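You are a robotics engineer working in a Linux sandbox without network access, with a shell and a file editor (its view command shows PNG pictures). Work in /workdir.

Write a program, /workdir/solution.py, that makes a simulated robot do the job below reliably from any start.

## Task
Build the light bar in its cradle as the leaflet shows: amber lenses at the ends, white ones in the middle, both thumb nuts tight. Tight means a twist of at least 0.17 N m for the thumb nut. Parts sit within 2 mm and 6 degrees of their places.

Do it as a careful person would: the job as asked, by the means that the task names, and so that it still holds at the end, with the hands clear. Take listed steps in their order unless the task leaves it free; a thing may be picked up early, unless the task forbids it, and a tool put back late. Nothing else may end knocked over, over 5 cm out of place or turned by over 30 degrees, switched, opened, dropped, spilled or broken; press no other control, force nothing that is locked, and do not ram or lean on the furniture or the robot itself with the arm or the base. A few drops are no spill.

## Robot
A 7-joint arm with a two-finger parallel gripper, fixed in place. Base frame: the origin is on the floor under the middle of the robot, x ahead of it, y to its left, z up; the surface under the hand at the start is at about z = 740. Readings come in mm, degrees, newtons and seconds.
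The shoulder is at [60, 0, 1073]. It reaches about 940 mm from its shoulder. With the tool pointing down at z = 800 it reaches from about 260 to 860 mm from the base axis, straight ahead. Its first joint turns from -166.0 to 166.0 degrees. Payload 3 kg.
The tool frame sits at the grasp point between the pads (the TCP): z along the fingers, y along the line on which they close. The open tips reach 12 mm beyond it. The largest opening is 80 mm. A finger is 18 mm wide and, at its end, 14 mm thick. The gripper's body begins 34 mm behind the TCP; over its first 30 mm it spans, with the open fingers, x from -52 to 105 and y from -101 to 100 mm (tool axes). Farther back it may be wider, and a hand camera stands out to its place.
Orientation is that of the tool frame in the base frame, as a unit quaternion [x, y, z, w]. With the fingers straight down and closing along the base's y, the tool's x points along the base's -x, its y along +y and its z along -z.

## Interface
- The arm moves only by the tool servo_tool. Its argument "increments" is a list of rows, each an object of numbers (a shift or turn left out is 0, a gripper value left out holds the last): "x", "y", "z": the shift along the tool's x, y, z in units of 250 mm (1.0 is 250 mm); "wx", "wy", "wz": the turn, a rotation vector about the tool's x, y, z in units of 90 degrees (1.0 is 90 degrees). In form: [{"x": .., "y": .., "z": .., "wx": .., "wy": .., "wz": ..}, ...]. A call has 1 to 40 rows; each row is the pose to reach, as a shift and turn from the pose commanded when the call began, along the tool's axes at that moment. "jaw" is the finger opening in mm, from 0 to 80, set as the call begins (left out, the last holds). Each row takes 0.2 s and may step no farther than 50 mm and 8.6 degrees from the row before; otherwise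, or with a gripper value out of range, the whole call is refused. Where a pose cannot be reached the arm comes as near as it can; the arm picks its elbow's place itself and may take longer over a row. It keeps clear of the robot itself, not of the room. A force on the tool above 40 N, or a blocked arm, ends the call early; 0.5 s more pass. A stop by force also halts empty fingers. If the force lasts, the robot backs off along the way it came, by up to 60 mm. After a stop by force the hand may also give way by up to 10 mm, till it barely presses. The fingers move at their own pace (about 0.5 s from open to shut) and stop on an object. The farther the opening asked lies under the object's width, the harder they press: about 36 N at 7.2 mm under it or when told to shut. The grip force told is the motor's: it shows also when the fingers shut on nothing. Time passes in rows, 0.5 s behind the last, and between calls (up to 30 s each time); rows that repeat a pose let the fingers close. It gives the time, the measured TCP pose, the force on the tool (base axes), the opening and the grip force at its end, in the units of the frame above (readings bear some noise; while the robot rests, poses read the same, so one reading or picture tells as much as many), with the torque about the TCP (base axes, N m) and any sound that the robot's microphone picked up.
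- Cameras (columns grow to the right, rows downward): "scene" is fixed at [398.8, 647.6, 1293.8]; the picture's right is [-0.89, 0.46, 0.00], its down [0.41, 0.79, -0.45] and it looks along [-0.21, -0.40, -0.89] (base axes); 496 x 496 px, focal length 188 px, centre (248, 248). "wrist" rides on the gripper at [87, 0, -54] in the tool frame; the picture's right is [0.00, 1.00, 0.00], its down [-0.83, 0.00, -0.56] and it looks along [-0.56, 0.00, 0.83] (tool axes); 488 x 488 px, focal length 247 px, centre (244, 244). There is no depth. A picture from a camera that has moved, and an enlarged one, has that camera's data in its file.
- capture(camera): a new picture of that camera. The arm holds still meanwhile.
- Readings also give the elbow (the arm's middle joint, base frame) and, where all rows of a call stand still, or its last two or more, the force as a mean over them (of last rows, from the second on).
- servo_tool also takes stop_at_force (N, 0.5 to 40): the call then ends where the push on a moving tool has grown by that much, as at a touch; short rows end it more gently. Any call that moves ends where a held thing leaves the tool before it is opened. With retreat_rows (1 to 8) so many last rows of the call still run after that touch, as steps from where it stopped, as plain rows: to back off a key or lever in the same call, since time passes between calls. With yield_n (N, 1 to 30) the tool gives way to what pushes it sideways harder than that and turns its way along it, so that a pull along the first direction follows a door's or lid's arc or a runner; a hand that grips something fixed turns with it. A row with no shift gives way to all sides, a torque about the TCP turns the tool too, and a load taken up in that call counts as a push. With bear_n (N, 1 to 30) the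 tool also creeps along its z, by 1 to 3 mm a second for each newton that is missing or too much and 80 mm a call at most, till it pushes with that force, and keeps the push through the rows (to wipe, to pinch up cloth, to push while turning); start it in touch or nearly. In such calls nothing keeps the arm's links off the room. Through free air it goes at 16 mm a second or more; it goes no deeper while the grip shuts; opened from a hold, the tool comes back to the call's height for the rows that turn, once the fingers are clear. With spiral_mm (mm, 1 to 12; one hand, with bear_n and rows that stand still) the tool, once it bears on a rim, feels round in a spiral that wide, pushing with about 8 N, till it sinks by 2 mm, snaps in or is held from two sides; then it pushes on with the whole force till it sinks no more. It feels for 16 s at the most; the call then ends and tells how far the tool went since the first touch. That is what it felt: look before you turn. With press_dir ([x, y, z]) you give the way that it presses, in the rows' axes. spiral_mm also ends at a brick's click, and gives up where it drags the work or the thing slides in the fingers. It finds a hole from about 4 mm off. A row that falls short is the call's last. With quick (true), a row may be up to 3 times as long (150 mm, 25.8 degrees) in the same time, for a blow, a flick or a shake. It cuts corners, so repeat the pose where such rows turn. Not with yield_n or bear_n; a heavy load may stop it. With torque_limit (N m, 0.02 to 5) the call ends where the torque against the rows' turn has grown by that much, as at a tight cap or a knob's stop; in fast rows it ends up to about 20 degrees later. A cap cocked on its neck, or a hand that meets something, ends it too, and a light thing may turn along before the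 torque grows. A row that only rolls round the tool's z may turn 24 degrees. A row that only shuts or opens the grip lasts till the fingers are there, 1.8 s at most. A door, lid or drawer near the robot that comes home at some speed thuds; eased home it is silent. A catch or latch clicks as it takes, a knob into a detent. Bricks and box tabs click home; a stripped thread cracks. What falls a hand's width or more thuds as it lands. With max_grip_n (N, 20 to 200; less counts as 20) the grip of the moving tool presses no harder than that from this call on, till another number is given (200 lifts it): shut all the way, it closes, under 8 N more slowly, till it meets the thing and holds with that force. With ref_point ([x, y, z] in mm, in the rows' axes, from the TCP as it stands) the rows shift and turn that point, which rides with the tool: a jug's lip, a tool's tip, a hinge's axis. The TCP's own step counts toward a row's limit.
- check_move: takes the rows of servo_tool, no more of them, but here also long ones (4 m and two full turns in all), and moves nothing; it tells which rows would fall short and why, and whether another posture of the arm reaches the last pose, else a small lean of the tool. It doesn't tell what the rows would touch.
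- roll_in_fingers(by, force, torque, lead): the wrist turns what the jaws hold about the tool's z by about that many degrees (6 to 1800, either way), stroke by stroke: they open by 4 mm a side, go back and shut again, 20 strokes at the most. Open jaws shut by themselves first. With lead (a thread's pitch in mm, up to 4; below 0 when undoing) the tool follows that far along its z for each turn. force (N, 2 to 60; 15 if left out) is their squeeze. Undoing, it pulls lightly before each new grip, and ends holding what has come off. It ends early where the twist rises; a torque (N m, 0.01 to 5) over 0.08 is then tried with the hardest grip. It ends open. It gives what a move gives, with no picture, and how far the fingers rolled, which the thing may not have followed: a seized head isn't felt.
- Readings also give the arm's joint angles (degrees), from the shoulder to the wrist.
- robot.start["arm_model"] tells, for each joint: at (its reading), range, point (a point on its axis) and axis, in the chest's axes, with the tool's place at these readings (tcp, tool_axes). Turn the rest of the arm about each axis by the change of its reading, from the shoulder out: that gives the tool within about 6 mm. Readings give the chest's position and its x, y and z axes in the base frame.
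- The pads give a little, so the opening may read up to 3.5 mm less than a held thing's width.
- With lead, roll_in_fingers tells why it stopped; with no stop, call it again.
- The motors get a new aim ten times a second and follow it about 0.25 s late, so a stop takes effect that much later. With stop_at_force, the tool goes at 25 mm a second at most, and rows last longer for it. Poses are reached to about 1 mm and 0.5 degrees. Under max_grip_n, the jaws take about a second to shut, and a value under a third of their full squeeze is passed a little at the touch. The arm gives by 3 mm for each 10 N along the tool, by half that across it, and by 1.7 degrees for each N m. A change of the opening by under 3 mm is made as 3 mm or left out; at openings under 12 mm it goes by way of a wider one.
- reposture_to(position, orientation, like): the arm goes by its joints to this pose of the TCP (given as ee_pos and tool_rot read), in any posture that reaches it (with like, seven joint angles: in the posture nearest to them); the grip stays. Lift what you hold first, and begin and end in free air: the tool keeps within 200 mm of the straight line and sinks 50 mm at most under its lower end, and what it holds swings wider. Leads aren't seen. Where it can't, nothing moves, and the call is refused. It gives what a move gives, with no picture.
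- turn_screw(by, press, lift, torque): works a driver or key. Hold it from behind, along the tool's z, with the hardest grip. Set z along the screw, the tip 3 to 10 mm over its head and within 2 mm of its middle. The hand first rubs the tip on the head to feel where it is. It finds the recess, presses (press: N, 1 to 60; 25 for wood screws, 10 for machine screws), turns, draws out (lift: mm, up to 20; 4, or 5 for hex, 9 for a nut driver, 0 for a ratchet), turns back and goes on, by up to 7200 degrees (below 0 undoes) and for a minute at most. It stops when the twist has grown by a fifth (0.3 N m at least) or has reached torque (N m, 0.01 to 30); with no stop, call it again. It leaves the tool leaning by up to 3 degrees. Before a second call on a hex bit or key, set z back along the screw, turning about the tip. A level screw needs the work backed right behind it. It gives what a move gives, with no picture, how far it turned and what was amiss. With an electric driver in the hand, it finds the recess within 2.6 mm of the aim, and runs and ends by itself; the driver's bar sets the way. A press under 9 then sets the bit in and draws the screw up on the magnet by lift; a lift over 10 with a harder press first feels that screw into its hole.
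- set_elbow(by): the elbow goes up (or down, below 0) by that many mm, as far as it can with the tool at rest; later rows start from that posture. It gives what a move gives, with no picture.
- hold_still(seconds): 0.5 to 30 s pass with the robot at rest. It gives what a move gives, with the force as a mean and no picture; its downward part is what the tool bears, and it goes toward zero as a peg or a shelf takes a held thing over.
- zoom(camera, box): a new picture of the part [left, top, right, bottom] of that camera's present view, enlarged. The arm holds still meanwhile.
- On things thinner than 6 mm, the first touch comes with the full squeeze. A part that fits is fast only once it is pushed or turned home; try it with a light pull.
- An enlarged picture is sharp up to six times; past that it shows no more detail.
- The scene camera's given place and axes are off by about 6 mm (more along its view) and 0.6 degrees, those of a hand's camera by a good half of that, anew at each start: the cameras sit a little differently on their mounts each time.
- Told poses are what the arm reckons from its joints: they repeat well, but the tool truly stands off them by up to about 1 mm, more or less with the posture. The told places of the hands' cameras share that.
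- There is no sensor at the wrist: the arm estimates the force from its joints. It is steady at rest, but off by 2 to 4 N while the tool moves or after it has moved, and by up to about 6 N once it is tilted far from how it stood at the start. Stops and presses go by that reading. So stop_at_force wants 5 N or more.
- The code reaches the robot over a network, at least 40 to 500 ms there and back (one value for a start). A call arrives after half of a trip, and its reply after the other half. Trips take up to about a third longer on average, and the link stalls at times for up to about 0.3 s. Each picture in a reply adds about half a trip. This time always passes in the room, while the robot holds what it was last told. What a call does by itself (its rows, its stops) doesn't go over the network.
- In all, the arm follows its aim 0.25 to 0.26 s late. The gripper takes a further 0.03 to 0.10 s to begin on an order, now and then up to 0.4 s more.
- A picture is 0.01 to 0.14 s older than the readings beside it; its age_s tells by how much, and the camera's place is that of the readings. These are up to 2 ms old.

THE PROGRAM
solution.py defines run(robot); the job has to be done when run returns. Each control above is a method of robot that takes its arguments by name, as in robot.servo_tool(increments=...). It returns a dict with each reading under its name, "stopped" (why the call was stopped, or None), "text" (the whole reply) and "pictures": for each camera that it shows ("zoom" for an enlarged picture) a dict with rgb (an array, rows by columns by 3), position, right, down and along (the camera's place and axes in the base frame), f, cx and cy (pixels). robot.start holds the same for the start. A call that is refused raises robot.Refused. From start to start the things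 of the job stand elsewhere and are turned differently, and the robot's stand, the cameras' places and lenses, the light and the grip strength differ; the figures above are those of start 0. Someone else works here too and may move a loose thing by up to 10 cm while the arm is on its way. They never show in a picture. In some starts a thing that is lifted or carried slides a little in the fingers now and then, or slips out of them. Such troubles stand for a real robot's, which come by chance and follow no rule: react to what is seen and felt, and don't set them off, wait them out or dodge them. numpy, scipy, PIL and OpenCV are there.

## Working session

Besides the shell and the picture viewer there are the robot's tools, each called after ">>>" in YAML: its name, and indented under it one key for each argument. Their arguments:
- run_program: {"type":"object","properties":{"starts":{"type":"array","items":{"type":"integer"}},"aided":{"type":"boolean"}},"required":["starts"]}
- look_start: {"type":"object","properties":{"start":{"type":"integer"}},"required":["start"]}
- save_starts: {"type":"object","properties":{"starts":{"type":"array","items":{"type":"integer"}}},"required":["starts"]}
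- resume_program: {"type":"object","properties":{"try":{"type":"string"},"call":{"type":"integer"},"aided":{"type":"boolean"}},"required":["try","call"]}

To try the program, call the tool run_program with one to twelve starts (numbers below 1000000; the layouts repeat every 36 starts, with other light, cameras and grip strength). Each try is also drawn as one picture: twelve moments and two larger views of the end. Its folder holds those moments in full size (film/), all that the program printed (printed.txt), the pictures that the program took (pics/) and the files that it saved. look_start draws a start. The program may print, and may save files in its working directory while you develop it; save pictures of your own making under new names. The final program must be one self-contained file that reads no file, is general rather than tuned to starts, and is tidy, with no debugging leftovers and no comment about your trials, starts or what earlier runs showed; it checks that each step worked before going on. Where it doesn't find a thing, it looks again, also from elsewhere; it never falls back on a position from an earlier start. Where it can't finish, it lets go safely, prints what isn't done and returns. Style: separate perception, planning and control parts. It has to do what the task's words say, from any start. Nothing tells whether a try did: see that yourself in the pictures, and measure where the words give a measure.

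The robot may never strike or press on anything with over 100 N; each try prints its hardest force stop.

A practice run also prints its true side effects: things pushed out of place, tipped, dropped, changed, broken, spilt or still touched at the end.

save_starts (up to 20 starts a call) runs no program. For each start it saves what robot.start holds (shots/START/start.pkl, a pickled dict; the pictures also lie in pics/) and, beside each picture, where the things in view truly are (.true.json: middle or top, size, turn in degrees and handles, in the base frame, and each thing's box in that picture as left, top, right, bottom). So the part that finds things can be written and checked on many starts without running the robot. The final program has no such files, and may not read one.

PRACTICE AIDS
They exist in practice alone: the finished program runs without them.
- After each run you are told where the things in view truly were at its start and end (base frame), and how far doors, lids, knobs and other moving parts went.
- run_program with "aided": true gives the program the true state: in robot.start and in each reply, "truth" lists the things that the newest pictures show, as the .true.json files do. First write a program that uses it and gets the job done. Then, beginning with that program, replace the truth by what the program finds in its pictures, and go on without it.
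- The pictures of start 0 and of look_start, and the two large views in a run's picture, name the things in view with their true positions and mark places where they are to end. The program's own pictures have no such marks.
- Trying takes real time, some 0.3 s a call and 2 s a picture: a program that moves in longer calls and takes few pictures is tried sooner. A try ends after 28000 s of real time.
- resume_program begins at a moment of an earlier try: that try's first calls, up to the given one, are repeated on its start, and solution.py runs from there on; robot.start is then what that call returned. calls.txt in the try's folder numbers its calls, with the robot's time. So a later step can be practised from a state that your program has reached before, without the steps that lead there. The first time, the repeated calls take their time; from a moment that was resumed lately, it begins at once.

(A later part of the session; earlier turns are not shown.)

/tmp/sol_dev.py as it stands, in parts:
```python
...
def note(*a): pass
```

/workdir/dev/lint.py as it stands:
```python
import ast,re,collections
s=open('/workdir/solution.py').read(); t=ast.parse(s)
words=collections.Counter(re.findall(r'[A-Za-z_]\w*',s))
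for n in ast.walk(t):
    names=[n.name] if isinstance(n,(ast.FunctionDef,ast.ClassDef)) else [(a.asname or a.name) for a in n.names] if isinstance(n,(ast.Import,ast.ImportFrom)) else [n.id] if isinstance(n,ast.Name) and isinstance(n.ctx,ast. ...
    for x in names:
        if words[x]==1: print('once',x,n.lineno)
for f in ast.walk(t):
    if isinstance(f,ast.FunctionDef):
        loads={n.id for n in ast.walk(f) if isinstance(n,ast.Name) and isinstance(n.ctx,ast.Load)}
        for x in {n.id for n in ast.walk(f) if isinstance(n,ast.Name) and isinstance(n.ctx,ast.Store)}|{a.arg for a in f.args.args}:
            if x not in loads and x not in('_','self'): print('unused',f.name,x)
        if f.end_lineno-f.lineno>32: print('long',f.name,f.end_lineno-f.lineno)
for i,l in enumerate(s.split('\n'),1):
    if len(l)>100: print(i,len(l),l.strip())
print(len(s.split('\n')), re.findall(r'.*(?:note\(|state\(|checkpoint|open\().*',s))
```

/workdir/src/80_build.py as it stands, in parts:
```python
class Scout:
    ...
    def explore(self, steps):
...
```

```bash
cd /workdir && sed -n 1620,2142p solution.py
```

```text
    def opening(self):
        return self.reading["gripper_width"]

    @property
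    def holding(self):
        return self.opening - self.asked_opening > 4

    def follow(self, waypoints, pause=0, **options):
        """Go straight through the waypoints; false if the arm was stopped or fell short."""
        poses = [self.aim] * pause + subdivide([self.aim, *waypoints], 40, 8)
        names, scale = ("x", "y", "z", "wx", "wy", "wz"), np.repeat([250.0, 90.0], 3)
        self.asked_opening = options.get("jaw", self.asked_opening)
        while poses:
            changes = [twist(inverse(self.aim) @ aim) for aim in poses[:40]]
            changes = list(itertools.takewhile(lambda row: np.linalg.norm(row[3:]) < 165, changes))
            rows = [dict(zip(names, (change / scale).tolist())) for change in changes]
            path, poses = [self.aim, *poses[:len(rows)]], poses[len(rows):]
            if not self._record(self.robot.servo_tool(increments=rows, **options), path):
                return False
        return True

    def jaws(self, opening):
        return self.follow([], pause=3, jaw=float(np.clip(opening, 0, 80)))

    def rise(self, z, **options):
        lift = z - self.aim[2, 3]
        if lift > 1:
            self.follow([raised(self.aim, min(lift, 75)), self.kinematics.overhead(self.aim, z)],
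                        **options)

    def swing(self, goal):
        """Go by the joints, which also brings the elbow back upright."""
        joints = self.kinematics.posture(goal)
        if joints is None:
            return False
        try:
            return self._record(self.robot.reposture_to(
                position=goal[:3, 3].tolist(), like=joints.tolist(),
                orientation=Rotation.from_matrix(goal[:3, :3]).as_quat().tolist()), [goal, goal])
        except self.robot.Refused as refusal:
            return False

    def travel(self, goal, cloud=np.zeros((0, 3))):
        """Take the empty hand to a pose, passing well above the points of the cloud."""
        kinematics = self.kinematics
        ends = (kinematics.overhead(tool, TRAVEL_Z) for tool in (self.aim, goal))
        height = TRAVEL_Z + lifted_clear(route(kinematics, *ends), 80, cloud, 22)
        self.rise(height)
        above = kinematics.overhead(goal, max(height, goal[2, 3]))
        start, end = kinematics.off_wall(self.aim), kinematics.off_wall(above)
        if start is not self.aim:
            self.follow([start])
        if not (self.swing(end) or self.follow(route(kinematics, self.aim, end), stop_at_force=10)):
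            return False
        if np.allclose(end, goal) and self.opening > 75:
            return True
        return self.follow([goal] if end is above else [above, goal], jaw=80.0)

    def roll(self, **options):
        self.reading = self.robot.roll_in_fingers(**options)
        self.aim, self.asked_opening = self.tool, self.opening
        return self.reading["stopped"] or ""

    def _record(self, reading, path):
        """Keep a reply and work out the commanded pose; true if the move ran to its end."""
        self.reading = reading
        stopped = reading["stopped"] or ""
        if "on the row's line" in stopped:
            fine = subdivide(path, 0.3, 0.3)
            self.aim = min(fine, key=lambda aim: np.linalg.norm(aim[:3, 3] - reading["ee_pos"]))
        else:
            self.aim = path[-1]
        error = twist(inverse(self.aim) @ self.tool)
        short = np.linalg.norm(error[:3]) > 6 or np.linalg.norm(error[3:]) > 3
        short = short or "as far as the arm can" in reading["text"]
        if short or stopped and "on the row's line" not in stopped:
            self.aim = self.tool
        return not (stopped or short)


def subdivide(waypoints, step, turn):
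    """Poses along straight lines through the waypoints, leaving out the first."""
    poses = []
    for start, end in zip(waypoints, waypoints[1:]):
        change = twist(inverse(start) @ end)
        parts = max(np.linalg.norm(change[:3]) / step, np.linalg.norm(change[3:]) / turn)
        count = max(1, int(np.ceil(parts)))
        poses += [start @ pose(*change * (index + 1) / count) for index in range(count)]
    return poses


class Scout:
    """Takes the empty hand about to look at the table."""

    def __init__(self, robot, kinematics, arm, eye):
        self.robot, self.kinematics, self.arm, self.eye = robot, kinematics, arm, eye

    def find_cradle(self):
        for picture in self._overviews():
            cradle = self._cradle_in([picture])
            if cradle is not None:
                return cradle
        raise Stuck("the cradle is nowhere to be seen")

    def _cradle_in(self, pictures, otherwise=None):
        """The cradle's rough pose, with y pointing away from the robot."""
        found = [part for picture in pictures for part in find(picture, CRADLE, extent=900.0)]
        best = max(found, key=lambda part: part.quality, default=None)
        if best is None or best.quality < FAIR:
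            return otherwise
        across = self.kinematics.polar(best.pose)[1] - 90
        return pose(*best.pose[:2, 3], TABLE_Z, yaw=across + wrap(heading(best.pose) - across, 180))

    def _overviews(self):
        yield Picture(self.robot.start["pictures"]["scene"])
        yield self.eye.wide()
        self.arm.rise(TABLE_Z + 300)
        start = self.arm.tool
        for turn in -90, 0, 90, 180:
            self.arm.swing(tool_pose(start[:3, 3], self.kinematics.polar(start)[1] + turn))
            yield self.eye.wide()
            yield Picture(self.robot.capture(camera="scene")["pictures"]["scene"])

    def tour(self, cradle, stops=(300, 60, -180, -420)):
        """Wide and enlarged pictures from high above the line of the cradle."""
        wides, halves = [], []
        self.arm.rise(TABLE_Z + 290)
        places = [cradle @ pose(x) for x in stops]
        if gap(places[0], self.arm.tool) > gap(places[-1], self.arm.tool):
            places.reverse()
        for distance, bearing in map(self.kinematics.polar, places):
            position = self.kinematics.place(min(distance, 700), bearing, TABLE_Z + 290)
            self.arm.travel(tool_pose(position, heading(cradle) + 180, 20))
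            wides.append(self.eye.wide())
            halves += self.eye.halves()
        return wides, halves

    def calibrate_camera(self, cradle):
        """Look at the fingers and, from three sides, at the cradle. Gives the cradle's pose."""
        finger_views, cradle_views = [], []
        for turn, x, z in (180, 60, 140), (90, 0, 160), (0, -60, 140):
            self.arm.travel(tool_pose(transform(cradle, (x, 0, z)), heading(cradle) + turn))
            for opening in (20, 80) if len(finger_views) < 2 else ():
                self.arm.jaws(opening)
                span = [(20, -opening / 2 - 25, 0), (-20, opening / 2 + 25, 0)]
                picture = self.eye.close(transform(self.arm.tool, span))
                fit = match_fingers(picture)
                if fit.support > 0.6:
                    finger_views.append((picture, fit))
                    self.eye.mount = inverse(fit.pose) @ picture.camera
            picture = self.eye.close(corners(Part(CRADLE, cradle), 15))
            fit = match_widely(picture, CRADLE.shape, cradle, (10, 10, 4, 1, 1, 2))
            if fit.seen:
                cradle_views.append((picture, fit))
                cradle = pose(*fit.pose[:2, 3], TABLE_Z, yaw=heading(fit.pose))
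        if not cradle_views or len(finger_views + cradle_views) < 3:
            raise Stuck("the hand camera could not be calibrated")
        self.eye.mount, cradle = calibrate(finger_views, cradle_views)
        self.eye.table_tint = table_tint([picture for picture, _ in cradle_views], cradle)
        return cradle

    def explore(self, steps):
        self.kinematics.room = cradle = self.find_cradle()
        views = self.tour(cradle)
        bench = Bench(self.calibrate_camera(self._cradle_in(views[0], cradle)), steps)
        self.kinematics.room = bench.cradle.pose
        wides, halves = ([self.eye.picture(view.data) for view in group] for group in views)
        leaflet = find_leaflet(wides, bench.cradle.pose)
        bench.scenery += [leaflet] if leaflet.quality > 10 else []
        bench.spot(wides, halves)
        return bench

    def go_above(self, bench, frame, height, turn, tilt=20):
        """Bring the camera to look down on a place, from the side that the turn gives."""
        distance, bearing = self.kinematics.polar(frame)
        position = self.kinematics.place(np.clip(distance, 330, 720), bearing, TABLE_Z + height)
        wanted, cloud = tool_pose(position, bearing + turn, tilt), cloud_of(bench.everything())
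        for goal in wanted, *subdivide([wanted, self.kinematics.off_wall(wanted)], 15, 8):
            if self.kinematics.posture(goal) is not None:
                break
        self.arm.travel(raised(goal, lifted_clear([goal], 80, cloud, 12)), cloud)

    def look_over(self, bench, frame):
        """Look at the table around a place anew. Gives the nearest spots with unknown things."""
        self.go_above(bench, frame, 220, 180 * (self.kinematics.polar(frame)[0] > 480))
        wide = self.eye.wide()
        bench.forget_missing(wide)
        bench.spot([wide], self.eye.halves() + [self.eye.around(frame, 130)])
        return sorted(bench.unexplained(wide), key=lambda spot: gap(spot, frame))[:2]

    def seek_stray(self, bench, kind, frames):
        """Look from three sides at place after place for a part that fell; true if it was found."""
        for frame in frames:
            pictures = []
            for turn in -100, 20, 140:
                self.go_above(bench, frame, 240 if kind.long else 150, turn, 20 * kind.long)
                pictures.append(self.eye.around(frame, kind.radius + 75))
            for part in find_strays(pictures, kind, np.r_[frame[:2, 3], TABLE_Z + 30], bench.known):
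                if bench.within_bounds(part.floor):
                    bench.enter_stray(part)
                    return True
        return False

    def track_down(self, bench, kind, frame):
        """Find a part that has left this place: standing near by, toppled, or lying on others."""
        known = bench.stock(kind)
        spots = self.look_over(bench, frame)
        new = [part for part in bench.loose
               if part.kind is kind and all(gap(part.pose, old.pose) > 15 for old in known)]
        if not any(part.quality > 0.55 for part in new):
            bench.strike_off(*new)
            spots += [part.pose for part in new if gap(part.pose, frame) > 50]
            if not self.seek_stray(bench, kind, [*spots, frame]):
                bench.loose += new

    def search(self, bench, kind):
        """Look over the table from afar, from nearer, and over the bar, till a part turns up."""
        bench.spot(*self.tour(bench.cradle.pose, (380, 190, 0, -190, -380, -520)))
        spots = []
        for x, y in ((400, 170), (400, -80), (200, -120), (0, -120), (-200, -120), (-400, -80),
                     (-400, 170), (-200, 100), (0, 100), (200, 100)):
            if not bench.stock(kind):
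                spots += [spot for spot in self.look_over(bench, bench.cradle.pose @ pose(x, y))
                          if all(gap(spot, other) > 40 for other in spots)]
        spots += [bench.bar @ pose(x) for x in (0, -140, 140)]
        if not (bench.stock(kind) or self.seek_stray(bench, kind, spots)):
            raise Stuck(f"no {kind.name} is to be found")


@dataclass
class Load:
    """What the fingers hold; held is its pose in the tool frame."""
    kind: Kind
    held: np.ndarray
    width: float
    awkward: bool
    blocked: bool = False


class Builder:
    """Works through the leaflet, checking each step before the next."""

    def __init__(self, robot):
        self.kinematics = Kinematics(robot.start)
        self.arm = Arm(robot, self.kinematics)
        self.eye = Eye(robot, self.arm)
        self.scout = Scout(robot, self.kinematics, self.arm, self.eye)
        self.todo, self.failed = leaflet_steps(), []
        self.bench = self.load = None

    def build(self):
        self.bench = self.bench or self.scout.explore(list(self.todo))
        for _ in range(len(self.todo) + 6):
            if self.todo[0].kind is COVER:
                self.inspect()
            step = self.todo[0]
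            self.fit(step)
            self.bench.done.append(step)
            if step.kind is NUT:
                self.tighten(step)
            self.todo.pop(0)
            if not self.todo:
                return
        raise Stuck("parts keep coming out of their places")

    def fit(self, step):
        self.failed = []
        for _ in range(20):
            try:
                if not self.load:
                    self.pick(*self.approach(step.kind))
                    if self.load.kind is step.kind and not self.load.awkward and self.place(step):
                        return
                self.park()
            except Trouble as trouble:
                print(f"{step}: {trouble}")
                if not (self.load and self.arm.holding) and self.recover(step):
                    return
        raise Stuck(f"the {step} could not be fitted")

    def recover(self, step):
        """Look afresh where something went wrong; true if a lost part fell into its place."""
        place, lost = self.arm.tool, self.load
        self.let_go()
        if not lost:
            self.scout.look_over(self.bench, place)
        elif gap(place, self.bench.seated(step).pose) < 40 and self.sits(step):
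            return True
        else:
            self.scout.track_down(self.bench, lost.kind, place)
        return False

    # ---- Picking ----

    def grasp_for(self, part, loyalty=0, without=None):
        cloud = cloud_of(self.bench.everything(part, without), near=part.pose)
        return plan_grasp(self.kinematics, part, cloud, self.arm.tool, self.failed, loyalty)

    def choose(self, kind):
        """The part to take, and its grasp: one that fell on something, or else the easiest."""
        if not self.bench.stock(kind):
            self.scout.search(self.bench, kind)
        return min(((part, self.grasp_for(part)) for part in self.bench.stock(kind)),
                   key=lambda pair: pair[1].cost - 1e4 * pair[0].astray if pair[1] else np.inf)

    def obstacle_to(self, part):
        """A loose part that keeps the hand from this one, and its grasp; else (part, None)."""
        for other in sorted(self.bench.loose, key=lambda other: other.kind.long):
            if other is not part and gap(other.pose, part.pose) < other.kind.radius + 150:
                freed = self.grasp_for(part, without=other)
                grasp = freed and self.grasp_for(other)
                if grasp:
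                    self.bench.reserved = [freed.tool]
                    return other, grasp
        return part, None

    def approach(self, kind):
        """Hover over a part till it is seen where it was expected. Gives it and its grasp."""
        for attempt in range(3):
            self.bench.reserved = []
            part, grasp = self.choose(kind)
            if attempt and not grasp:
                part, grasp = self.obstacle_to(part)
            for loyalty in 10, 100, 100, 100:
                expected = part.pose
                if not (grasp and self.hover(grasp, 90 if kind.long else 55)
                        and self.bench.confirm(self.eye.close(corners(part, 25)), part)):
                    break
                grasp = self.grasp_for(part, loyalty)
                if (grasp and angle_between(self.arm.tool, grasp.tool) < 8
                        and gap(expected, part.pose) < 2.5):
                    return part, grasp
            self.failed += [grasp.tool] if grasp else []
            if part in self.bench.loose and not attempt:
                self.scout.look_over(self.bench, part.pose)
            else:
                self.bench.strike_off(part)
                self.scout.track_down(self.bench, kind, part.pose)
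        raise Trouble(f"no {kind.name} can be got at")

    def hover(self, grasp, height):
        cloud, goal = cloud_of(self.bench.everything()), raised(grasp.tool, height)
        return self.arm.travel(raised(goal, lifted_clear([goal], 80, cloud, 6)), cloud)

    def pick(self, part, grasp):
        self.failed.append(grasp.tool)
        if not self.arm.follow(plan_descent(part, grasp.tool), jaw=grasp.opening, stop_at_force=8):
            if np.linalg.norm(self.arm.tool[:3, 3] - grasp.tool[:3, 3]) > 2.5:
                raise Trouble("the fingers did not get down to the part")
            self.arm.follow([raised(self.arm.tool, 1.5)])
        squeeze = (min(grasp.width, *part.kind.size[:2]) if grasp.awkward else grasp.width) - 10
        self.arm.jaws(squeeze) or self.arm.jaws(squeeze)
        if not self.arm.holding or self.arm.opening > grasp.width + 3:
            raise Trouble("the fingers did not close on the part")
        self.failed.pop()
        self.bench.strike_off(part)
        held = squared(part, self.arm.tool, self.arm.opening)
        self.load = Load(part.kind, held, self.arm.opening, grasp.awkward)

    # ---- Carrying ----

    def held_part(self):
        return Part(self.load.kind, self.arm.tool @ self.load.held, 1.0)

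    def check_grip(self):
        if not self.arm.holding:
            raise Trouble("the part slipped out of the fingers")

    def carry(self, goal):
        """Take the held part to a pose of the tool; once stopped, the arm feels its way."""
        for _ in range(2):
            path = plan_carry(self.kinematics, self.arm.aim, goal, self.load.kind, self.load.held,
                              cloud_of(self.bench.everything()))
            arrived = self.arm.follow(path, **{"stop_at_force": 10} if self.load.blocked else {})
            self.check_grip()
            if arrived:
                return
            self.load.blocked = True
        raise Trouble("the arm was stopped while carrying")

    def measure_load(self, *also):
        """See how the part sits in the fingers, in a picture that also holds these points."""
        picture = self.eye.close(np.concatenate([corners(self.held_part(), 12), *also]))
        for spread in (4, 3, 4, 4, 6, 3), (9, 3, 9, 8, 18, 6):
            fit = match_widely(picture, self.load.kind.shape, picture.tool @ self.load.held, spread,
                               faces_of(self.bench.built))
            if fit.seen:
                self.load.held = inverse(picture.tool) @ fit.pose
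                return picture
        self.arm.follow([], pause=1)
        self.check_grip()
        raise Trouble("the part is not seen in the fingers")

    def open_and_rise(self):
        opening = min(max(self.load.width if self.load else 0, self.arm.opening) + 9, 80.0)
        self.arm.rise(max(TRAVEL_Z, self.arm.aim[2, 3] + 2), pause=3, jaw=opening)

    def let_go(self):
        self.open_and_rise()
        self.load = None

    def park(self):
        """Set the held part down on the table."""
        kind = self.load.kind
        spot = plan_parking(self.kinematics, self.bench, kind, self.load.held, self.arm.tool)
        if spot is None:
            raise Stuck("there is no room to set a part down")
        self.carry(raised(setting_down(kind, self.load.held, spot), 30))
        with suppress(Trouble):
            self.measure_load()
        goal = setting_down(kind, self.load.held, self.held_part().levelled().pose)
        self.set_down(raised(goal, lifted_clear([goal], 70, cloud_of(self.bench.everything()), 0)))

    def set_down(self, goal):
        self.arm.follow([raised(goal, height) for height in range(10, -5, -2)], stop_at_force=8)
        self.bench.enter(self.held_part().levelled())
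        self.let_go()

    # ---- Placing ----

    def place(self, step):
        """Seat the held part and let go; false if it has to be taken in another way first."""
        seat, trim = self.bench.seated(step).pose, pose()
        for wobble in (0.8 * (step.kind is COVER), 0.8, 1.2, 1.6):
            if not self.turn_to_fit(step, seat):
                return False
            self.carry(raised(seat, max(step.entry + 28, 52)) @ inverse(self.load.held))
            picture = self.measure_load(corners(self.bench.seated(step), 30))
            seat = self.bench.measure_seat(picture, step, self.held_part())
            hovering = self.load.held
            if not self.turn_to_fit(step, seat):
                return False
            if not np.allclose(hovering, self.load.held):
                continue
            self.arm.follow(plan_entry(step, seat @ trim, self.load.held, wobble),
                            stop_at_force=8 + 4 * wobble)
            self.check_grip()
            self.measure_load()
            offset = inverse(seat) @ self.held_part().pose
            if is_home(step.kind, offset):
                break
            trim = trim @ correction(step.kind, offset)
        else:
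            return False
        if slid_past_thread(step.kind, offset):
            self.load.held = self.load.held @ NUT.sides[-1]
            raise Trouble("the thread does not take, so the nut has to be turned over")
        self.open_and_rise()
        if not self.sits(step):
            raise Trouble("the part does not sit in its place")
        self.load = None
        return True

    def turn_to_fit(self, step, seat):
        held = plan_placing(self.kinematics, step, seat, self.load.held, self.load.width,
                            cloud_of(self.bench.everything()))
        if held is not None:
            self.load.held = held
        return held is not None

    def offset_in_place(self, step):
        """How a part sits in its place, seen from here or from other sides; None if it is out."""
        seated = self.bench.seated(step)
        for turn in None, 0, 90 if step.x > 0 else -90:
            if turn is not None:
                self.scout.go_above(self.bench, seated.pose, 130, turn)
            offset = self.bench.measure_placed(self.eye.close(corners(seated, 20)), step)
            if is_home(step.kind, offset):
                return offset
        return None

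    def sits(self, step):
        return self.offset_in_place(step) is not None

    def inspect(self):
        """A last look at the open bar; a part that has come out of its place is to be redone."""
        self.scout.go_above(self.bench, self.bench.bar, 170, 0)
        picture = self.eye.close(corners(self.bench.cradle))
        for step in self.bench.done[::-1]:
            if step.kind in (DRIVER, AMBER_LENS, WHITE_LENS, BLOCK):
                if not (is_home(step.kind, self.bench.measure_placed(picture, step))
                        or self.sits(step)):
                    self.bench.done.remove(step)
                    self.todo.insert(0, step)
                    self.scout.track_down(self.bench, step.kind, self.bench.seated(step).pose)

    def tighten(self, step):
        """Run a thumb nut down its stud till it is on the cover and has twice borne the twist."""
        stop, borne = "", 0
        for _ in range(14):
            offset = self.offset_in_place(step)
            if offset is None:
                raise Stuck("the thumb nut is not on its stud")
            borne += "torque asked for" in stop and offset[2, 3] < 2.2
            if borne == 2:
                return
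            middle = transform(self.bench.seated(step).pose @ offset, (0, 0, TIP_REACH + 2.5))
            grip = tool_pose(middle, heading(self.arm.aim))
            self.arm.follow([grip], stop_at_force=8)
            stop = self.arm.roll(by=1800, force=60, torque=NUT_TORQUE, lead=PITCH)
        raise Stuck("the thumb nut does not come tight")

    def withdraw(self):
        """Leave nothing in the fingers and take the hand clear of the work."""
        with suppress(Trouble, Stuck):
            if self.load and self.arm.holding:
                self.park()
        if self.load and self.arm.holding:
            self.set_down(raised(self.arm.aim, TABLE_Z - self.held_part().pose[2, 3]))
        self.let_go()
        self.arm.rise(TABLE_Z + 220)


def run(robot):
    builder = Builder(robot)
    try:
        builder.build()
    except (Trouble, Stuck, robot.Refused) as reason:
        print(f"Stopped: {reason}. Not done: {', '.join(map(str, builder.todo))}.")
    else:
        print("The light bar is built and both thumb nuts are tight.")
    builder.withdraw()
```

```bash
cd /workdir && grep -n -A2 "as refusal" src/*.py; grep -n "self.bench or" src/*.py; grep -n "bench" dev/tail.py | head -20
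```

```text
src/70_arm.py:64:        except self.robot.Refused as refusal:
src/70_arm.py-65-            note('!! refused', refusal)  #DEV
src/70_arm.py-66-            return False
src/80_build.py:169:        self.bench = self.bench or self.scout.explore(list(self.todo))
13:    pickle.dump(dict(mount=b.eye.mount,tint=b.eye.table_tint,cradle=b.bench.cradle.pose,bar=b.bench.bar,scenery=P(b.bench.scenery),loose=P(b.bench.loose),done=len(b.bench.done),aim=b.arm.aim,
29:    b.eye.mount,b.eye.table_tint=c['mount'],c['tint']; b.bench=B=Bench(c['cradle'],list(b.todo)); B.bar=c['bar']
```

```bash
cd /workdir && python3 - <<'E'
import re
p='src/70_arm.py'; s=open(p).read()
s=s.replace("""        except self.robot.Refused as refusal:
            note('!! refused', refusal)  #DEV
""","""        except self.robot.Refused:
            note('!! refused', __import__('sys').exc_info()[1])  #DEV
""")
open(p,'w').write(s)
p='src/80_build.py'; s=open(p).read()
s=s.replace("""        self.bench = self.bench or self.scout.explore(list(self.todo))
""","""        if self.bench: self.scout.explore = lambda steps: self.bench  #DEV
        self.bench = self.scout.explore(list(self.todo))
""")
open(p,'w').write(s)
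E
dev/mk.sh final && python3 dev/lint.py; grep -n "note(\|pickle\|DEV\|truth\|open(" solution.py; md5sum solution.py
```

```text
once run 2133
once __str__ 1241
unused likely_poses score
2142 []
3319f138d03d6cfde6a1e912996271a1  solution.py
```

>>> run_program:
  starts: [102,103,104,105,106,107,110,112,116,117,119,122]

```text
start 102: the program ran to its end; ended at 940 s after 293 calls; force stops 0; side effects: none; picture: runs/033_start102/film.png
truly, at the start (base frame, mm): finned heat sink middle [318.0, 278.0, 776.0], turned -37.0 degrees; driver block middle [545.0, 282.0, 753.0], turned 138.0 degrees; square led module middle [126.0, 537.0, 747.0], turned 129.0 degrees; square reflector middle [263.0, 703.0, 748.0], turned 29.0 degrees; amber lens middle [628.0, 139.0, 746.0], turned 146.0 degrees; square led module middle [197.0, 652.0, 747.0], turned -76.0 degrees; square reflector middle [52.0, 799.0, 748.0], turned -53.0 degrees; white lens middle [496.0, 62.0, 746.0], turned -40.0 degrees; square led module middle [4.0, 586.0, 747.0], turned -8.0 degrees; square reflector middle [160.0, 403.0, 748.0], turned -33.0 degrees; white lens middle [697.0, 316.0, 746.0], turned -20.0 degrees; square led module middle [115.0, 624.0, 747.0], turned 124.0 degrees; square reflector middle [333.0, 818.0, 748.0], turned 31.0 degrees; amber lens middle [738.0, 229.0, 746.0], turned 144.0 degrees; window cover middle [392.0, 538.0, 759.0], turned -46.0 degrees; end block middle [582.0, 85.0, 758.0], turned -96.0 degrees
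truly, at the end (base frame, mm): finned heat sink middle [362.0, 432.0, 782.0], turned -45.0 degrees; amber lens middle [431.0, 364.0, 798.0], turned 45.0 degrees; white lens middle [395.0, 401.0, 798.0], turned -135.0 degrees; white lens middle [331.0, 464.0, 798.0], turned 45.0 degrees; amber lens middle [293.0, 501.0, 798.0], turned -45.0 degrees; window cover middle [362.0, 432.0, 790.0], turned 135.0 degrees; end block middle [266.0, 530.0, 788.0], turned 135.0 degrees; thumb nut middle [459.0, 335.0, 814.0], turned -68.0 degrees; thumb nut middle [265.0, 529.0, 814.0], turned -145.0 degrees; leaflet middle [592.0, 633.0, 873.0], turned -35.0 degrees
The light bar is built and both thumb nuts are tight.

start 103: the program ran to its end; ended at 932 s after 313 calls; force stops 0; side effects: none; picture: runs/033_start103/film.png
truly, at the start (base frame, mm): finned heat sink middle [190.0, 319.0, 776.0], turned -41.0 degrees; driver block middle [491.0, 212.0, 753.0], turned 79.0 degrees; square led module middle [138.0, 625.0, 747.0], turned 28.0 degrees; square reflector middle [-12.0, 559.0, 748.0], turned -102.0 degrees; amber lens middle [492.0, 77.0, 746.0], turned 124.0 degrees; square led module middle [324.0, 657.0, 747.0], turned -124.0 degrees; square reflector middle [69.0, 707.0, 748.0], turned 25.0 degrees; white lens middle [567.0, -11.0, 746.0], turned -65.0 degrees; square led module middle [72.0, 473.0, 747.0], turned 56.0 degrees; square reflector middle [150.0, 739.0, 748.0], turned -77.0 degrees; white lens middle [693.0, 153.0, 746.0], turned -73.0 degrees; square led module middle [204.0, 822.0, 747.0], turned 94.0 degrees; square reflector middle [321.0, 781.0, 748.0], turned 171.0 degrees; amber lens middle [561.0,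 150.0, 746.0], turned -163.0 degrees; window cover middle [443.0, 468.0, 759.0], turned 119.0 degrees; end block middle [705.0, 292.0, 758.0], turned -103.0 degrees
truly, at the end (base frame, mm): finned heat sink middle [327.0, 397.0, 782.0], turned -45.0 degrees; amber lens middle [395.0, 328.0, 798.0], turned 135.0 degrees; white lens middle [359.0, 365.0, 798.0], turned -135.0 degrees; white lens middle [295.0, 428.0, 798.0], turned -45.0 degrees; amber lens middle [258.0, 465.0, 798.0], turned 45.0 degrees; window cover middle [327.0, 397.0, 790.0], turned -45.0 degrees; thumb nut middle [230.0, 494.0, 814.0], turned 119.0 degrees; thumb nut middle [423.0, 300.0, 814.0], turned 122.0 degrees; leaflet middle [583.0, 598.0, 873.0], turned -46.0 degrees
reflector at +97 mm: the part slipped out of the fingers
thumb nut at -137 mm: the part slipped out of the fingers
The light bar is built and both thumb nuts are tight.

start 104: the program ran to its end; ended at 1095 s after 309 calls; force stops 0; side effects: none; picture: runs/033_start104/film.png
truly, at the start (base frame, mm): finned heat sink middle [414.0, 19.0, 776.0], turned -94.0 degrees; driver block middle [532.0, -383.0, 753.0], turned -88.0 degrees; square led module middle [535.0, 442.0, 747.0], turned -73.0 degrees; square reflector middle [392.0, 509.0, 748.0], turned 160.0 degrees; amber lens middle [489.0, -234.0, 746.0], turned -89.0 degrees; square led module middle [571.0, 267.0, 747.0], turned 4.0 degrees; square reflector middle [615.0, 402.0, 748.0], turned 148.0 degrees; white lens middle [410.0, -259.0, 746.0], turned -95.0 degrees; square led module middle [462.0, 223.0, 747.0], turned 171.0 degrees; square reflector middle [485.0, 329.0, 748.0], turned 122.0 degrees; white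 lens middle [675.0, -208.0, 746.0], turned 86.0 degrees; square led module middle [646.0, 292.0, 747.0], turned 58.0 degrees; square reflector middle [718.0, 389.0, 748.0], turned -157.0 degrees; amber lens middle [792.0, -261.0, 746.0], turned 100.0 degrees; window cover middle [681.0, 49.0, 759.0], turned -89.0 degrees; end block middle [584.0, -212.0, 758.0], turned 176.0 degrees
truly, at the end (base frame, mm): finned heat sink middle [562.0, 50.0, 782.0], turned -90.0 degrees; amber lens middle [562.0, 146.0, 798.0], turned 90.0 degrees; white lens middle [562.0, 4.0, 798.0], turned 90.0 degrees; white lens middle [562.0, 94.0, 798.0], turned 90.0 degrees; amber lens middle [562.0, -48.0, 798.0], turned -90.0 degrees; window cover middle [562.0, 50.0, 790.0], turned 90.0 degrees; thumb nut middle [562.0, -87.0, 814.0], turned 13.0 degrees; thumb nut middle [562.0, 187.0, 814.0], turned 58.0 degrees; leaflet middle [830.0, 56.0, 873.0], turned -91.0 degrees
The light bar is built and both thumb nuts are tight.

start 105: the program ran to its end; ended at 961 s after 288 calls; force stops 0; side effects: none; picture: runs/033_start105/film.png
truly, at the start (base frame, mm): finned heat sink middle [153.0, -283.0, 776.0], turned -137.0 degrees; driver block middle [228.0, -638.0, 753.0], turned -41.0 degrees; square led module middle [468.0, 53.0, 747.0], turned -114.0 degrees; square reflector middle [453.0, -53.0, 748.0], turned -138.0 degrees; amber lens middle [121.0, -441.0, 746.0], turned -39.0 degrees; square led module middle [328.0, -119.0, 747.0], turned 180.0 degrees; square reflector middle [694.0, -134.0, 748.0], turned 111.0 degrees; white lens middle [-42.0, -475.0, 746.0], turned -167.0 degrees; square led module middle [577.0, -206.0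, 747.0], turned -36.0 degrees; square reflector middle [669.0, -8.0, 748.0], turned 107.0 degrees; white lens middle [49.0, -464.0, 746.0], turned 28.0 degrees; square led module middle [666.0, -241.0, 747.0], turned -140.0 degrees; square reflector middle [366.0, -52.0, 748.0], turned -54.0 degrees; amber lens middle [219.0, -538.0, 746.0], turned 53.0 degrees; window cover middle [455.0, -379.0, 759.0], turned -139.0 degrees; end block middle [289.0, -518.0, 758.0], turned -94.0 degrees
truly, at the end (base frame, mm): finned heat sink middle [362.0, -291.0, 782.0], turned -135.0 degrees; amber lens middle [294.0, -359.0, 798.0], turned -45.0 degrees; white lens middle [330.0, -323.0, 798.0], turned -135.0 degrees; window cover middle [362.0, -292.0, 790.0], turned 45.0 degrees; end block middle [265.0, -388.0, 788.0], turned 45.0 degrees; thumb nut middle [265.0, -388.0, 814.0], turned -21.0 degrees; leaflet middle [609.0, -525.0, 873.0], turned -135.0 degrees
The light bar is built and both thumb nuts are tight.

start 106: the program ran to its end; ended at 1113 s after 339 calls; force stops 0; side effects: none; picture: runs/033_start106/film.png
truly, at the start (base frame, mm): finned heat sink middle [336.0, 151.0, 776.0], turned 77.0 degrees; driver block middle [405.0, -344.0, 753.0], turned -151.0 degrees; square led module middle [292.0, 372.0, 747.0], turned -156.0 degrees; square reflector middle [406.0, 377.0, 748.0], turned 156.0 degrees; amber lens middle [397.0, -256.0, 746.0], turned -28.0 degrees; square led module middle [636.0, 344.0, 747.0], turned 17.0 degrees; square reflector middle [513.0, 328.0, 748.0], turned 39.0 degrees; white lens middle [282.0, -316.0, 746.0], turned 116.0 degrees; square led module middle [770.0, 381.0, 747.0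], turned -81.0 degrees; square reflector middle [551.0, 448.0, 748.0], turned 169.0 degrees; white lens middle [535.0, -196.0, 746.0], turned 115.0 degrees; square led module middle [563.0, 240.0, 747.0], turned 52.0 degrees; square reflector middle [660.0, 497.0, 748.0], turned -32.0 degrees; amber lens middle [774.0, -205.0, 746.0], turned 83.0 degrees; window cover middle [642.0, 107.0, 759.0], turned 88.0 degrees; end block middle [418.0, -160.0, 758.0], turned -143.0 degrees
truly, at the end (base frame, mm): finned heat sink middle [462.0, 100.0, 782.0], turned -90.0 degrees; amber lens middle [462.0, 197.0, 798.0], turned 0.0 degrees; white lens middle [462.0, 54.0, 798.0], turned 0.0 degrees; white lens middle [462.0, 144.0, 798.0], turned -180.0 degrees; amber lens middle [462.0, 2.0, 798.0], turned -90.0 degrees; window cover middle [462.0, 100.0, 790.0], turned -90.0 degrees; end block middle [463.0, 237.0, 788.0], turned 90.0 degrees; thumb nut middle [462.0, -37.0, 814.0], turned -112.0 degrees; thumb nut middle [462.0, 237.0, 814.0], turned -24.0 degrees; leaflet middle [797.0, 102.0, 873.0], turned -87.0 degrees
LED module at +97 mm: the part slipped out of the fingers
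amber lens at -97 mm: the part slipped out of the fingers
window cover: the part slipped out of the fingers
The light bar is built and both thumb nuts are tight.

start 107: the program ran to its end; ended at 1091 s after 379 calls; force stops 0; side effects: none; picture: runs/033_start107/film.png
truly, at the start (base frame, mm): finned heat sink middle [96.0, 407.0, 776.0], turned -48.0 degrees; driver block middle [615.0, 180.0, 753.0], turned 49.0 degrees; square led module middle [-78.0, 801.0, 747.0], turned 52.0 degrees; square reflector middle [63.0, 580.0, 748.0], turned 42.0 degrees; amber lens middle [430.0, 255.0, 746.0], turned -149.0 degrees; square led module middle [-13.0, 631.0, 747.0], turned -53.0 degrees; square reflector middle [57.0, 669.0, 748.0], turned -4.0 degrees; white lens middle [372.0, 194.0, 746.0], turned -125.0 degrees; square led module middle [219.0, 657.0, 747.0], turned -147.0 degrees; square reflector middle [9.0, 807.0, 748.0], turned -23.0 degrees; white lens middle [557.0, 260.0, 746.0], turned -54.0 degrees; square led module middle [178.0, 841.0, 747.0], turned -87.0 degrees; square reflector middle [181.0, 720.0, 748.0], turned 115.0 degrees; amber lens middle [654.0, 335.0, 746.0], turned -33.0 degrees; window cover middle [398.0, 453.0, 759.0], turned 124.0 degrees; end block middle [515.0, 184.0, 758.0], turned 136.0 degrees
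truly, at the end (base frame, mm): finned heat sink middle [256.0, 468.0, 782.0], turned 135.0 degrees; amber lens middle [188.0, 537.0, 798.0], turned 45.0 degrees; white lens middle [225.0, 500.0, 798.0], turned -45.0 degrees; white lens middle [289.0, 436.0, 798.0], turned -136.0 degrees; amber lens middle [325.0, 399.0, 798.0], turned -45.0 degrees; window cover middle [256.0, 468.0, 790.0], turned -45.0 degrees; thumb nut middle [353.0, 371.0, 814.0], turned -31.0 degrees; thumb nut middle [159.0, 565.0, 814.0], turned -118.0 degrees; leaflet middle [448.0, 687.0, 873.0], turned -46.0 degrees
driver block: the part slipped out of the fingers
end block at -137 mm: the part slipped out of the fingers
end block at +137 mm: the part slipped out of the fingers
The light bar is built and both thumb nuts are tight.

start 110: the program ran to its end; ended at 1086 s after 362 calls; force stops 0; side effects: none; picture: runs/033_start110/film.png
truly, at the start (base frame, mm): finned heat sink middle [332.0, 56.0, 776.0], turned -86.0 degrees; driver block middle [442.0, -224.0, 753.0], turned 0.0 degrees; square led module middle [345.0, 265.0, 747.0], turned 56.0 degrees; square reflector middle [365.0, 384.0, 748.0], turned 110.0 degrees; amber lens middle [395.0, -371.0, 746.0], turned -44.0 degrees; square led module middle [361.0, 468.0, 747.0], turned 111.0 degrees; square reflector middle [628.0, 473.0, 748.0], turned -143.0 degrees; white lens middle [310.0, -350.0, 746.0], turned -108.0 degrees; square led module middle [462.0, 460.0, 747.0], turned -28.0 degrees; square reflector middle [443.0, 340.0, 748.0], turned -166.0 degrees; white lens middle [473.0, -337.0, 746.0], turned 133.0 degrees; square led module middle [529.0, 354.0, 747.0], turned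 46.0 degrees; square reflector middle [710.0, 349.0, 748.0], turned -106.0 degrees; amber lens middle [616.0, -394.0, 746.0], turned 124.0 degrees; window cover middle [585.0, 75.0, 759.0], turned 86.0 degrees; end block middle [595.0, -225.0, 758.0], turned -5.0 degrees
truly, at the end (base frame, mm): finned heat sink middle [462.0, 50.0, 782.0], turned 90.0 degrees; amber lens middle [462.0, 147.0, 798.0], turned -180.0 degrees; white lens middle [462.0, 4.0, 798.0], turned -180.0 degrees; white lens middle [462.0, 95.0, 798.0], turned -180.0 degrees; amber lens middle [462.0, -47.0, 798.0], turned -180.0 degrees; window cover middle [462.0, 50.0, 790.0], turned -90.0 degrees; thumb nut middle [462.0, 187.0, 814.0], turned 95.0 degrees; thumb nut middle [462.0, -87.0, 814.0], turned 39.0 degrees; leaflet middle [784.0, 10.0, 873.0], turned -94.0 degrees
heat sink: the part slipped out of the fingers
driver block: the part slipped out of the fingers
LED module at -45 mm: the fingers did not close on the part
end block at -137 mm: the part slipped out of the fingers
The light bar is built and both thumb nuts are tight.

start 112: the program ran to its end; ended at 1133 s after 392 calls; force stops 0; side effects: none; picture: runs/033_start112/film.png
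truly, at the start (base frame, mm): finned heat sink middle [261.0, 311.0, 776.0], turned -38.0 degrees; driver block middle [381.0, 165.0, 753.0], turned -47.0 degrees; square led module middle [82.0, 436.0, 747.0], turned -38.0 degrees; square reflector middle [29.0, 491.0, 748.0], turned -108.0 degrees; amber lens middle [589.0, 123.0, 746.0], turned -48.0 degrees; square led module middle [-24.0, 607.0, 747.0], turned -37.0 degrees; square reflector middle [101.0, 641.0, 748.0], turned 91.0 degrees; white lens middle [488.0, 154.0, 746.0], turned 139.0 degrees; square led module middle [319.0, 793.0, 747.0], turned 143.0 degrees; square reflector middle [229.0, 713.0, 748.0], turned -172.0 degrees; white lens middle [660.0, 230.0, 746.0], turned -113.0 degrees; square led module middle [189.0, 592.0, 747.0], turned 38.0 degrees; square reflector middle [116.0, 522.0, 748.0], turned -178.0 degrees; amber lens middle [763.0, 351.0, 746.0], turned 13.0 degrees; window cover middle [402.0, 532.0, 759.0], turned 124.0 degrees; end block middle [551.0, 385.0, 758.0], turned 63.0 degrees
truly, at the end (base frame, mm): finned heat sink middle [362.0, 362.0, 782.0], turned -45.0 degrees; amber lens middle [294.0, 429.0, 798.0], turned 135.0 degrees; white lens middle [394.0, 329.0, 798.0], turned -45.0 degrees; white lens middle [331.0, 393.0, 798.0], turned -45.0 degrees; amber lens middle [430.0, 292.0, 798.0], turned -135.0 degrees; window cover middle [362.0, 362.0, 790.0], turned -45.0 degrees; thumb nut middle [459.0, 265.0, 814.0], turned -56.0 degrees; thumb nut middle [265.0, 459.0, 814.0], turned -97.0 degrees; leaflet middle [578.0, 622.0, 873.0], turned -42.0 degrees
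driver block: the part slipped out of the fingers
LED module at -45 mm: the part slipped out of the fingers
end block at +137 mm: the fingers did not get down to the part
end block at +137 mm: the fingers did not get down to the part
end block at +137 mm: the fingers did not get down to the part
end block at +137 mm: the fingers did not get down to the part
end block at +137 mm: the fingers did not get down to the part
The light bar is built and both thumb nuts are tight.

start 116: the program ran to its end; ended at 1029 s after 296 calls; force stops 0; side effects: none; picture: runs/033_start116/film.png
truly, at the start (base frame, mm): finned heat sink middle [302.0, -144.0, 776.0], turned -127.0 degrees; driver block middle [119.0, -453.0, 753.0], turned 31.0 degrees; square led module middle [501.0, 13.0, 747.0], turned -139.0 degrees; square reflector middle [523.0, 91.0, 748.0], turned -64.0 degrees; amber lens middle [125.0, -300.0, 746.0], turned 61.0 degrees; square led module middle [586.0, -24.0, 747.0], turned 64.0 degrees; square reflector middle [844.0, -248.0, 748.0], turned 59.0 degrees; white lens middle [55.0, -395.0, 746.0], turned 103.0 degrees; square led module middle [663.0, -61.0, 747.0], turned -143.0 degrees; square reflector middle [654.0, 180.0, 748.0], turned -48.0 degrees; white lens middle [248.0, -365.0, 746.0], turned 135.0 degrees; square led module middle [715.0, 37.0, 747.0], turned -69.0 degrees; square reflector middle [745.0, -267.0, 748.0], turned -100.0 degrees; amber lens middle [373.0, -493.0, 746.0], turned 168.0 degrees; window cover middle [547.0, -277.0, 759.0], turned -147.0 degrees; end block middle [168.0, -419.0, 758.0], turned -115.0 degrees
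truly, at the end (base frame, mm): finned heat sink middle [433.0, -220.0, 782.0], turned 45.0 degrees; amber lens middle [502.0, -153.0, 798.0], turned -135.0 degrees; white lens middle [465.0, -189.0, 798.0], turned 135.0 degrees; white lens middle [401.0, -253.0, 798.0], turned -45.0 degrees; amber lens middle [364.0, -290.0, 798.0], turned 45.0 degrees; window cover middle [433.0, -221.0, 790.0], turned 45.0 degrees; thumb nut middle [336.0, -317.0, 814.0], turned -2.0 degrees; leaflet middle [586.0, -519.0, 873.0], turned -131.0 degrees
The light bar is built and both thumb nuts are tight.

start 117: the program ran to its end; ended at 994 s after 291 calls; force stops 0; side effects: none; picture: runs/033_start117/film.png
truly, at the start (base frame, mm): finned heat sink middle [290.0, -157.0, 776.0], turned -130.0 degrees; driver block middle [54.0, -359.0, 753.0], turned -155.0 degrees; square led module middle [445.0, -32.0, 747.0], turned -164.0 degrees; square reflector middle [620.0, -76.0, 748.0], turned -123.0 degrees; amber lens middle [152.0, -461.0, 746.0], turned -112.0 degrees; square led module middle [591.0, 84.0, 747.0], turned 10.0 degrees; square reflector middle [652.0, -148.0, 748.0], turned 172.0 degrees; white lens middle [65.0, -483.0, 746.0], turned 73.0 degrees; square led module middle [520.0, 27.0, 747.0], turned -29.0 degrees; square reflector middle [745.0, 3.0, 748.0], turned 144.0 degrees; white lens middle [233.0, -571.0, 746.0], turned -177.0 degrees; square led module middle [439.0, -125.0, 747.0], turned -131.0 degrees; square reflector middle [738.0, -220.0, 748.0], turned 38.0 degrees; amber lens middle [220.0, -682.0, 746.0], turned 90.0 degrees; window cover middle [461.0, -335.0, 759.0], turned -132.0 degrees; end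 block middle [248.0, -432.0, 758.0], turned -68.0 degrees
truly, at the end (base frame, mm): finned heat sink middle [397.0, -256.0, 782.0], turned -135.0 degrees; amber lens middle [329.0, -325.0, 798.0], turned -45.0 degrees; white lens middle [428.0, -224.0, 798.0], turned 135.0 degrees; white lens middle [365.0, -289.0, 798.0], turned 45.0 degrees; amber lens middle [465.0, -187.0, 798.0], turned -45.0 degrees; window cover middle [397.0, -257.0, 790.0], turned 45.0 degrees; end block middle [494.0, -160.0, 788.0], turned 45.0 degrees; thumb nut middle [494.0, -159.0, 814.0], turned -87.0 degrees; thumb nut middle [300.0, -353.0, 814.0], turned 62.0 degrees; leaflet middle [601.0, -470.0, 873.0], turned -134.0 degrees
The light bar is built and both thumb nuts are tight.

start 119: the program ran to its end; ended at 936 s after 307 calls; force stops 0; side effects: none; picture: runs/033_start119/film.png
truly, at the start (base frame, mm): finned heat sink middle [388.0, 117.0, 776.0], turned 90.0 degrees; driver block middle [287.0, -100.0, 753.0], turned -136.0 degrees; square led module middle [418.0, 595.0, 747.0], turned -159.0 degrees; square reflector middle [293.0, 88.0, 748.0], turned 86.0 degrees; amber lens middle [427.0, -192.0, 746.0], turned 54.0 degrees; square led module middle [486.0, 478.0, 747.0], turned 134.0 degrees; square reflector middle [626.0, 447.0, 748.0], turned -68.0 degrees; white lens middle [319.0, -221.0, 746.0], turned -87.0 degrees; square led module middle [389.0, 425.0, 747.0], turned 1.0 degrees; square reflector middle [374.0, 344.0, 748.0], turned -68.0 degrees; white lens middle [545.0, -286.0, 746.0], turned 146.0 degrees; square led module middle [640.0, 546.0, 747.0], turned 122.0 degrees; square reflector middle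 [303.0, 355.0, 748.0], turned -7.0 degrees; amber lens middle [701.0, -146.0, 746.0], turned 96.0 degrees; window cover middle [604.0, 189.0, 759.0], turned -75.0 degrees; end block middle [502.0, -165.0, 758.0], turned -165.0 degrees
truly, at the end (base frame, mm): finned heat sink middle [462.0, 150.0, 782.0], turned 90.0 degrees; amber lens middle [462.0, 246.0, 798.0], turned -90.0 degrees; white lens middle [462.0, 195.0, 798.0], turned 0.0 degrees; white lens middle [463.0, 104.0, 798.0], turned 0.0 degrees; amber lens middle [463.0, 52.0, 798.0], turned -90.0 degrees; window cover middle [462.0, 150.0, 790.0], turned 90.0 degrees; end block middle [462.0, 287.0, 788.0], turned -90.0 degrees; end block middle [461.0, 12.0, 788.0], turned -90.0 degrees; thumb nut middle [462.0, 13.0, 814.0], turned 131.0 degrees; thumb nut middle [462.0, 287.0, 814.0], turned -135.0 degrees; leaflet middle [803.0, 143.0, 873.0], turned -95.0 degrees
LED module at +97 mm: the part slipped out of the fingers
end block at +137 mm: the part slipped out of the fingers
The light bar is built and both thumb nuts are tight.

start 122: the program ran to its end; ended at 946 s after 280 calls; force stops 0; side effects: none; picture: runs/033_start122/film.png
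truly, at the start (base frame, mm): finned heat sink middle [216.0, 305.0, 776.0], turned -50.0 degrees; driver block middle [509.0, 239.0, 753.0], turned 160.0 degrees; square led module middle [85.0, 565.0, 747.0], turned -104.0 degrees; square reflector middle [-55.0, 554.0, 748.0], turned 134.0 degrees; amber lens middle [637.0, 153.0, 746.0], turned 127.0 degrees; square led module middle [178.0, 648.0, 747.0], turned -166.0 degrees; square reflector middle [4.0, 634.0, 748.0], turned 65.0 degrees; white lens middle [477.0, 127.0, 746.0], turned -132.0 degrees; square led module middle [287.0, 609.0, 747.0], turned 133.0 degrees; square reflector middle [76.0, 444.0, 748.0], turned -13.0 degrees; white lens middle [578.0, 119.0, 746.0], turned 31.0 degrees; square led module middle [43.0, 706.0, 747.0], turned -126.0 degrees; square reflector middle [197.0, 758.0, 748.0], turned 56.0 degrees; amber lens middle [706.0, 213.0, 746.0], turned 82.0 degrees; window cover middle [422.0, 466.0, 759.0], turned -44.0 degrees; end block middle [373.0, 144.0, 758.0], turned -115.0 degrees
truly, at the end (base frame, mm): finned heat sink middle [327.0, 397.0, 782.0], turned -45.0 degrees; amber lens middle [396.0, 329.0, 798.0], turned 135.0 degrees; white lens middle [295.0, 429.0, 798.0], turned -45.0 degrees; white lens middle [358.0, 364.0, 798.0], turned -45.0 degrees; amber lens middle [259.0, 465.0, 798.0], turned -45.0 degrees; window cover middle [327.0, 397.0, 790.0], turned 135.0 degrees; thumb nut middle [423.0, 300.0, 814.0], turned -110.0 degrees; thumb nut middle [230.0, 494.0, 814.0], turned -78.0 degrees; leaflet middle [498.0, 669.0, 873.0], turned -46.0 degrees
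The light bar is built and both thumb nuts are tight.
```

View /workdir/runs/033_start105/film.png

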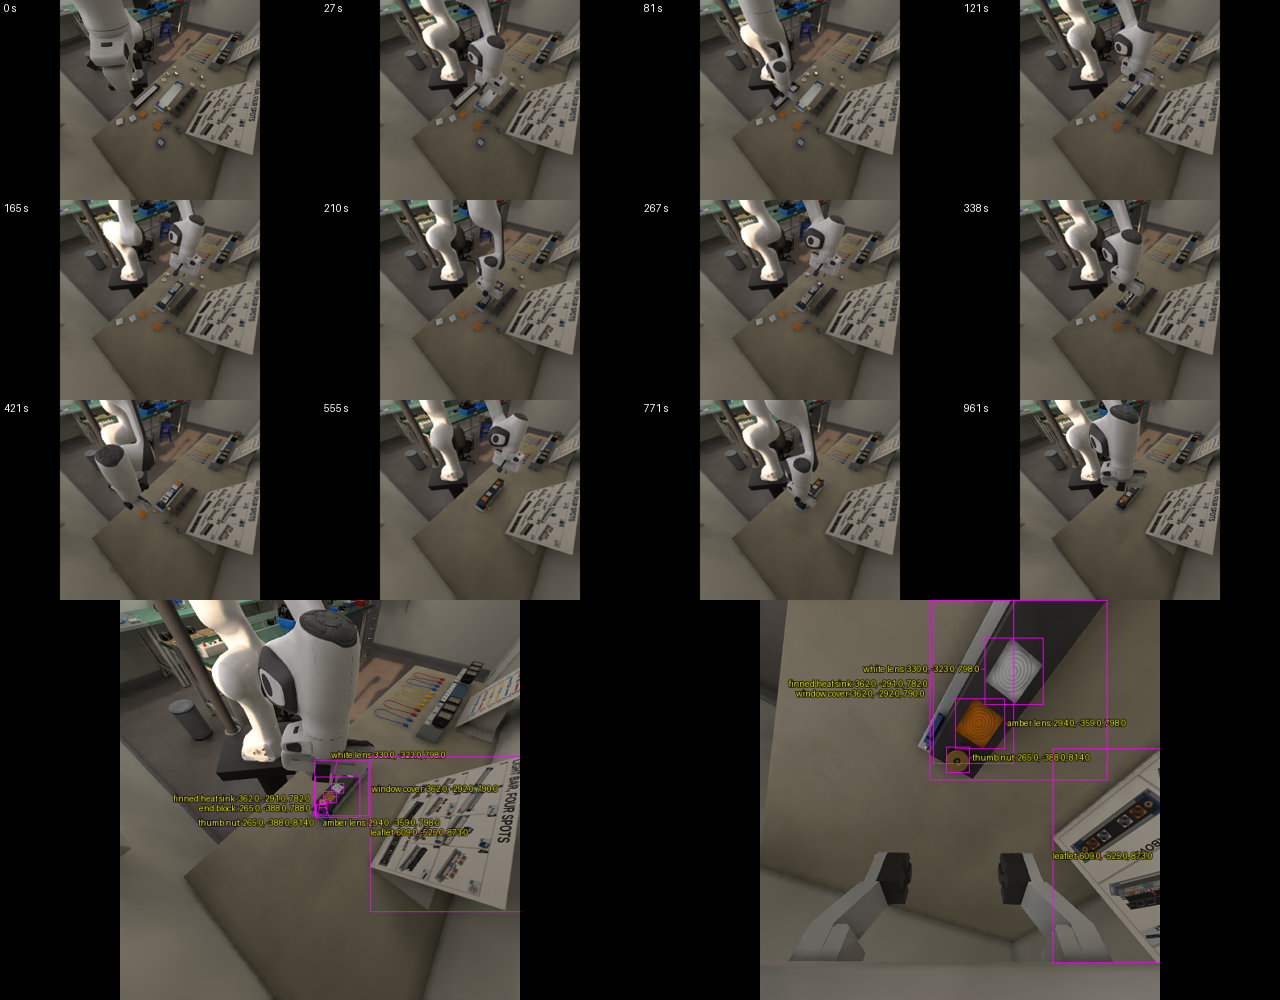

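```bash
cd /workdir; for s in 105 116; do ls runs/033_start$s/pics | tail -6; tail -14 runs/033_start$s/calls.txt | cut -c1-220; done; ls runs/033_start112; cat runs/033_start112/printed.txt
```

```text
324_zoom.json
324_zoom.png
327_zoom.json
327_zoom.png
331_zoom.json
331_zoom.png
275 779.8 s servo_tool
276 841.8 s roll_in_fingers
277 842.1 s zoom
278 843.7 s servo_tool
279 905.3 s roll_in_fingers
280 905.6 s zoom
281 907.1 s servo_tool
282 942.8 s roll_in_fingers
283 943.1 s zoom
284 944.6 s servo_tool
285 956.8 s roll_in_fingers
286 957.1 s zoom
287 959.6 s servo_tool
288 961.0 s servo_tool
334_zoom.json
334_zoom.png
337_zoom.json
337_zoom.png
341_zoom.json
341_zoom.png
283 844.4 s servo_tool
284 907.1 s roll_in_fingers
285 907.5 s zoom
286 909.2 s servo_tool
287 971.2 s roll_in_fingers
288 971.6 s zoom
289 973.3 s servo_tool
290 1008.7 s roll_in_fingers
291 1009.1 s zoom
292 1011.0 s servo_tool
293 1024.2 s roll_in_fingers
294 1024.6 s zoom
295 1027.7 s servo_tool
296 1029.3 s servo_tool
calls.txt
film
film.png
pics
printed.txt
solution.py
driver block: the part slipped out of the fingers
LED module at -45 mm: the part slipped out of the fingers
end block at +137 mm: the fingers did not get down to the part
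end block at +137 mm: the fingers did not get down to the part
end block at +137 mm: the fingers did not get down to the part
end block at +137 mm: the fingers did not get down to the part
end block at +137 mm: the fingers did not get down to the part
The light bar is built and both thumb nuts are tight.
```

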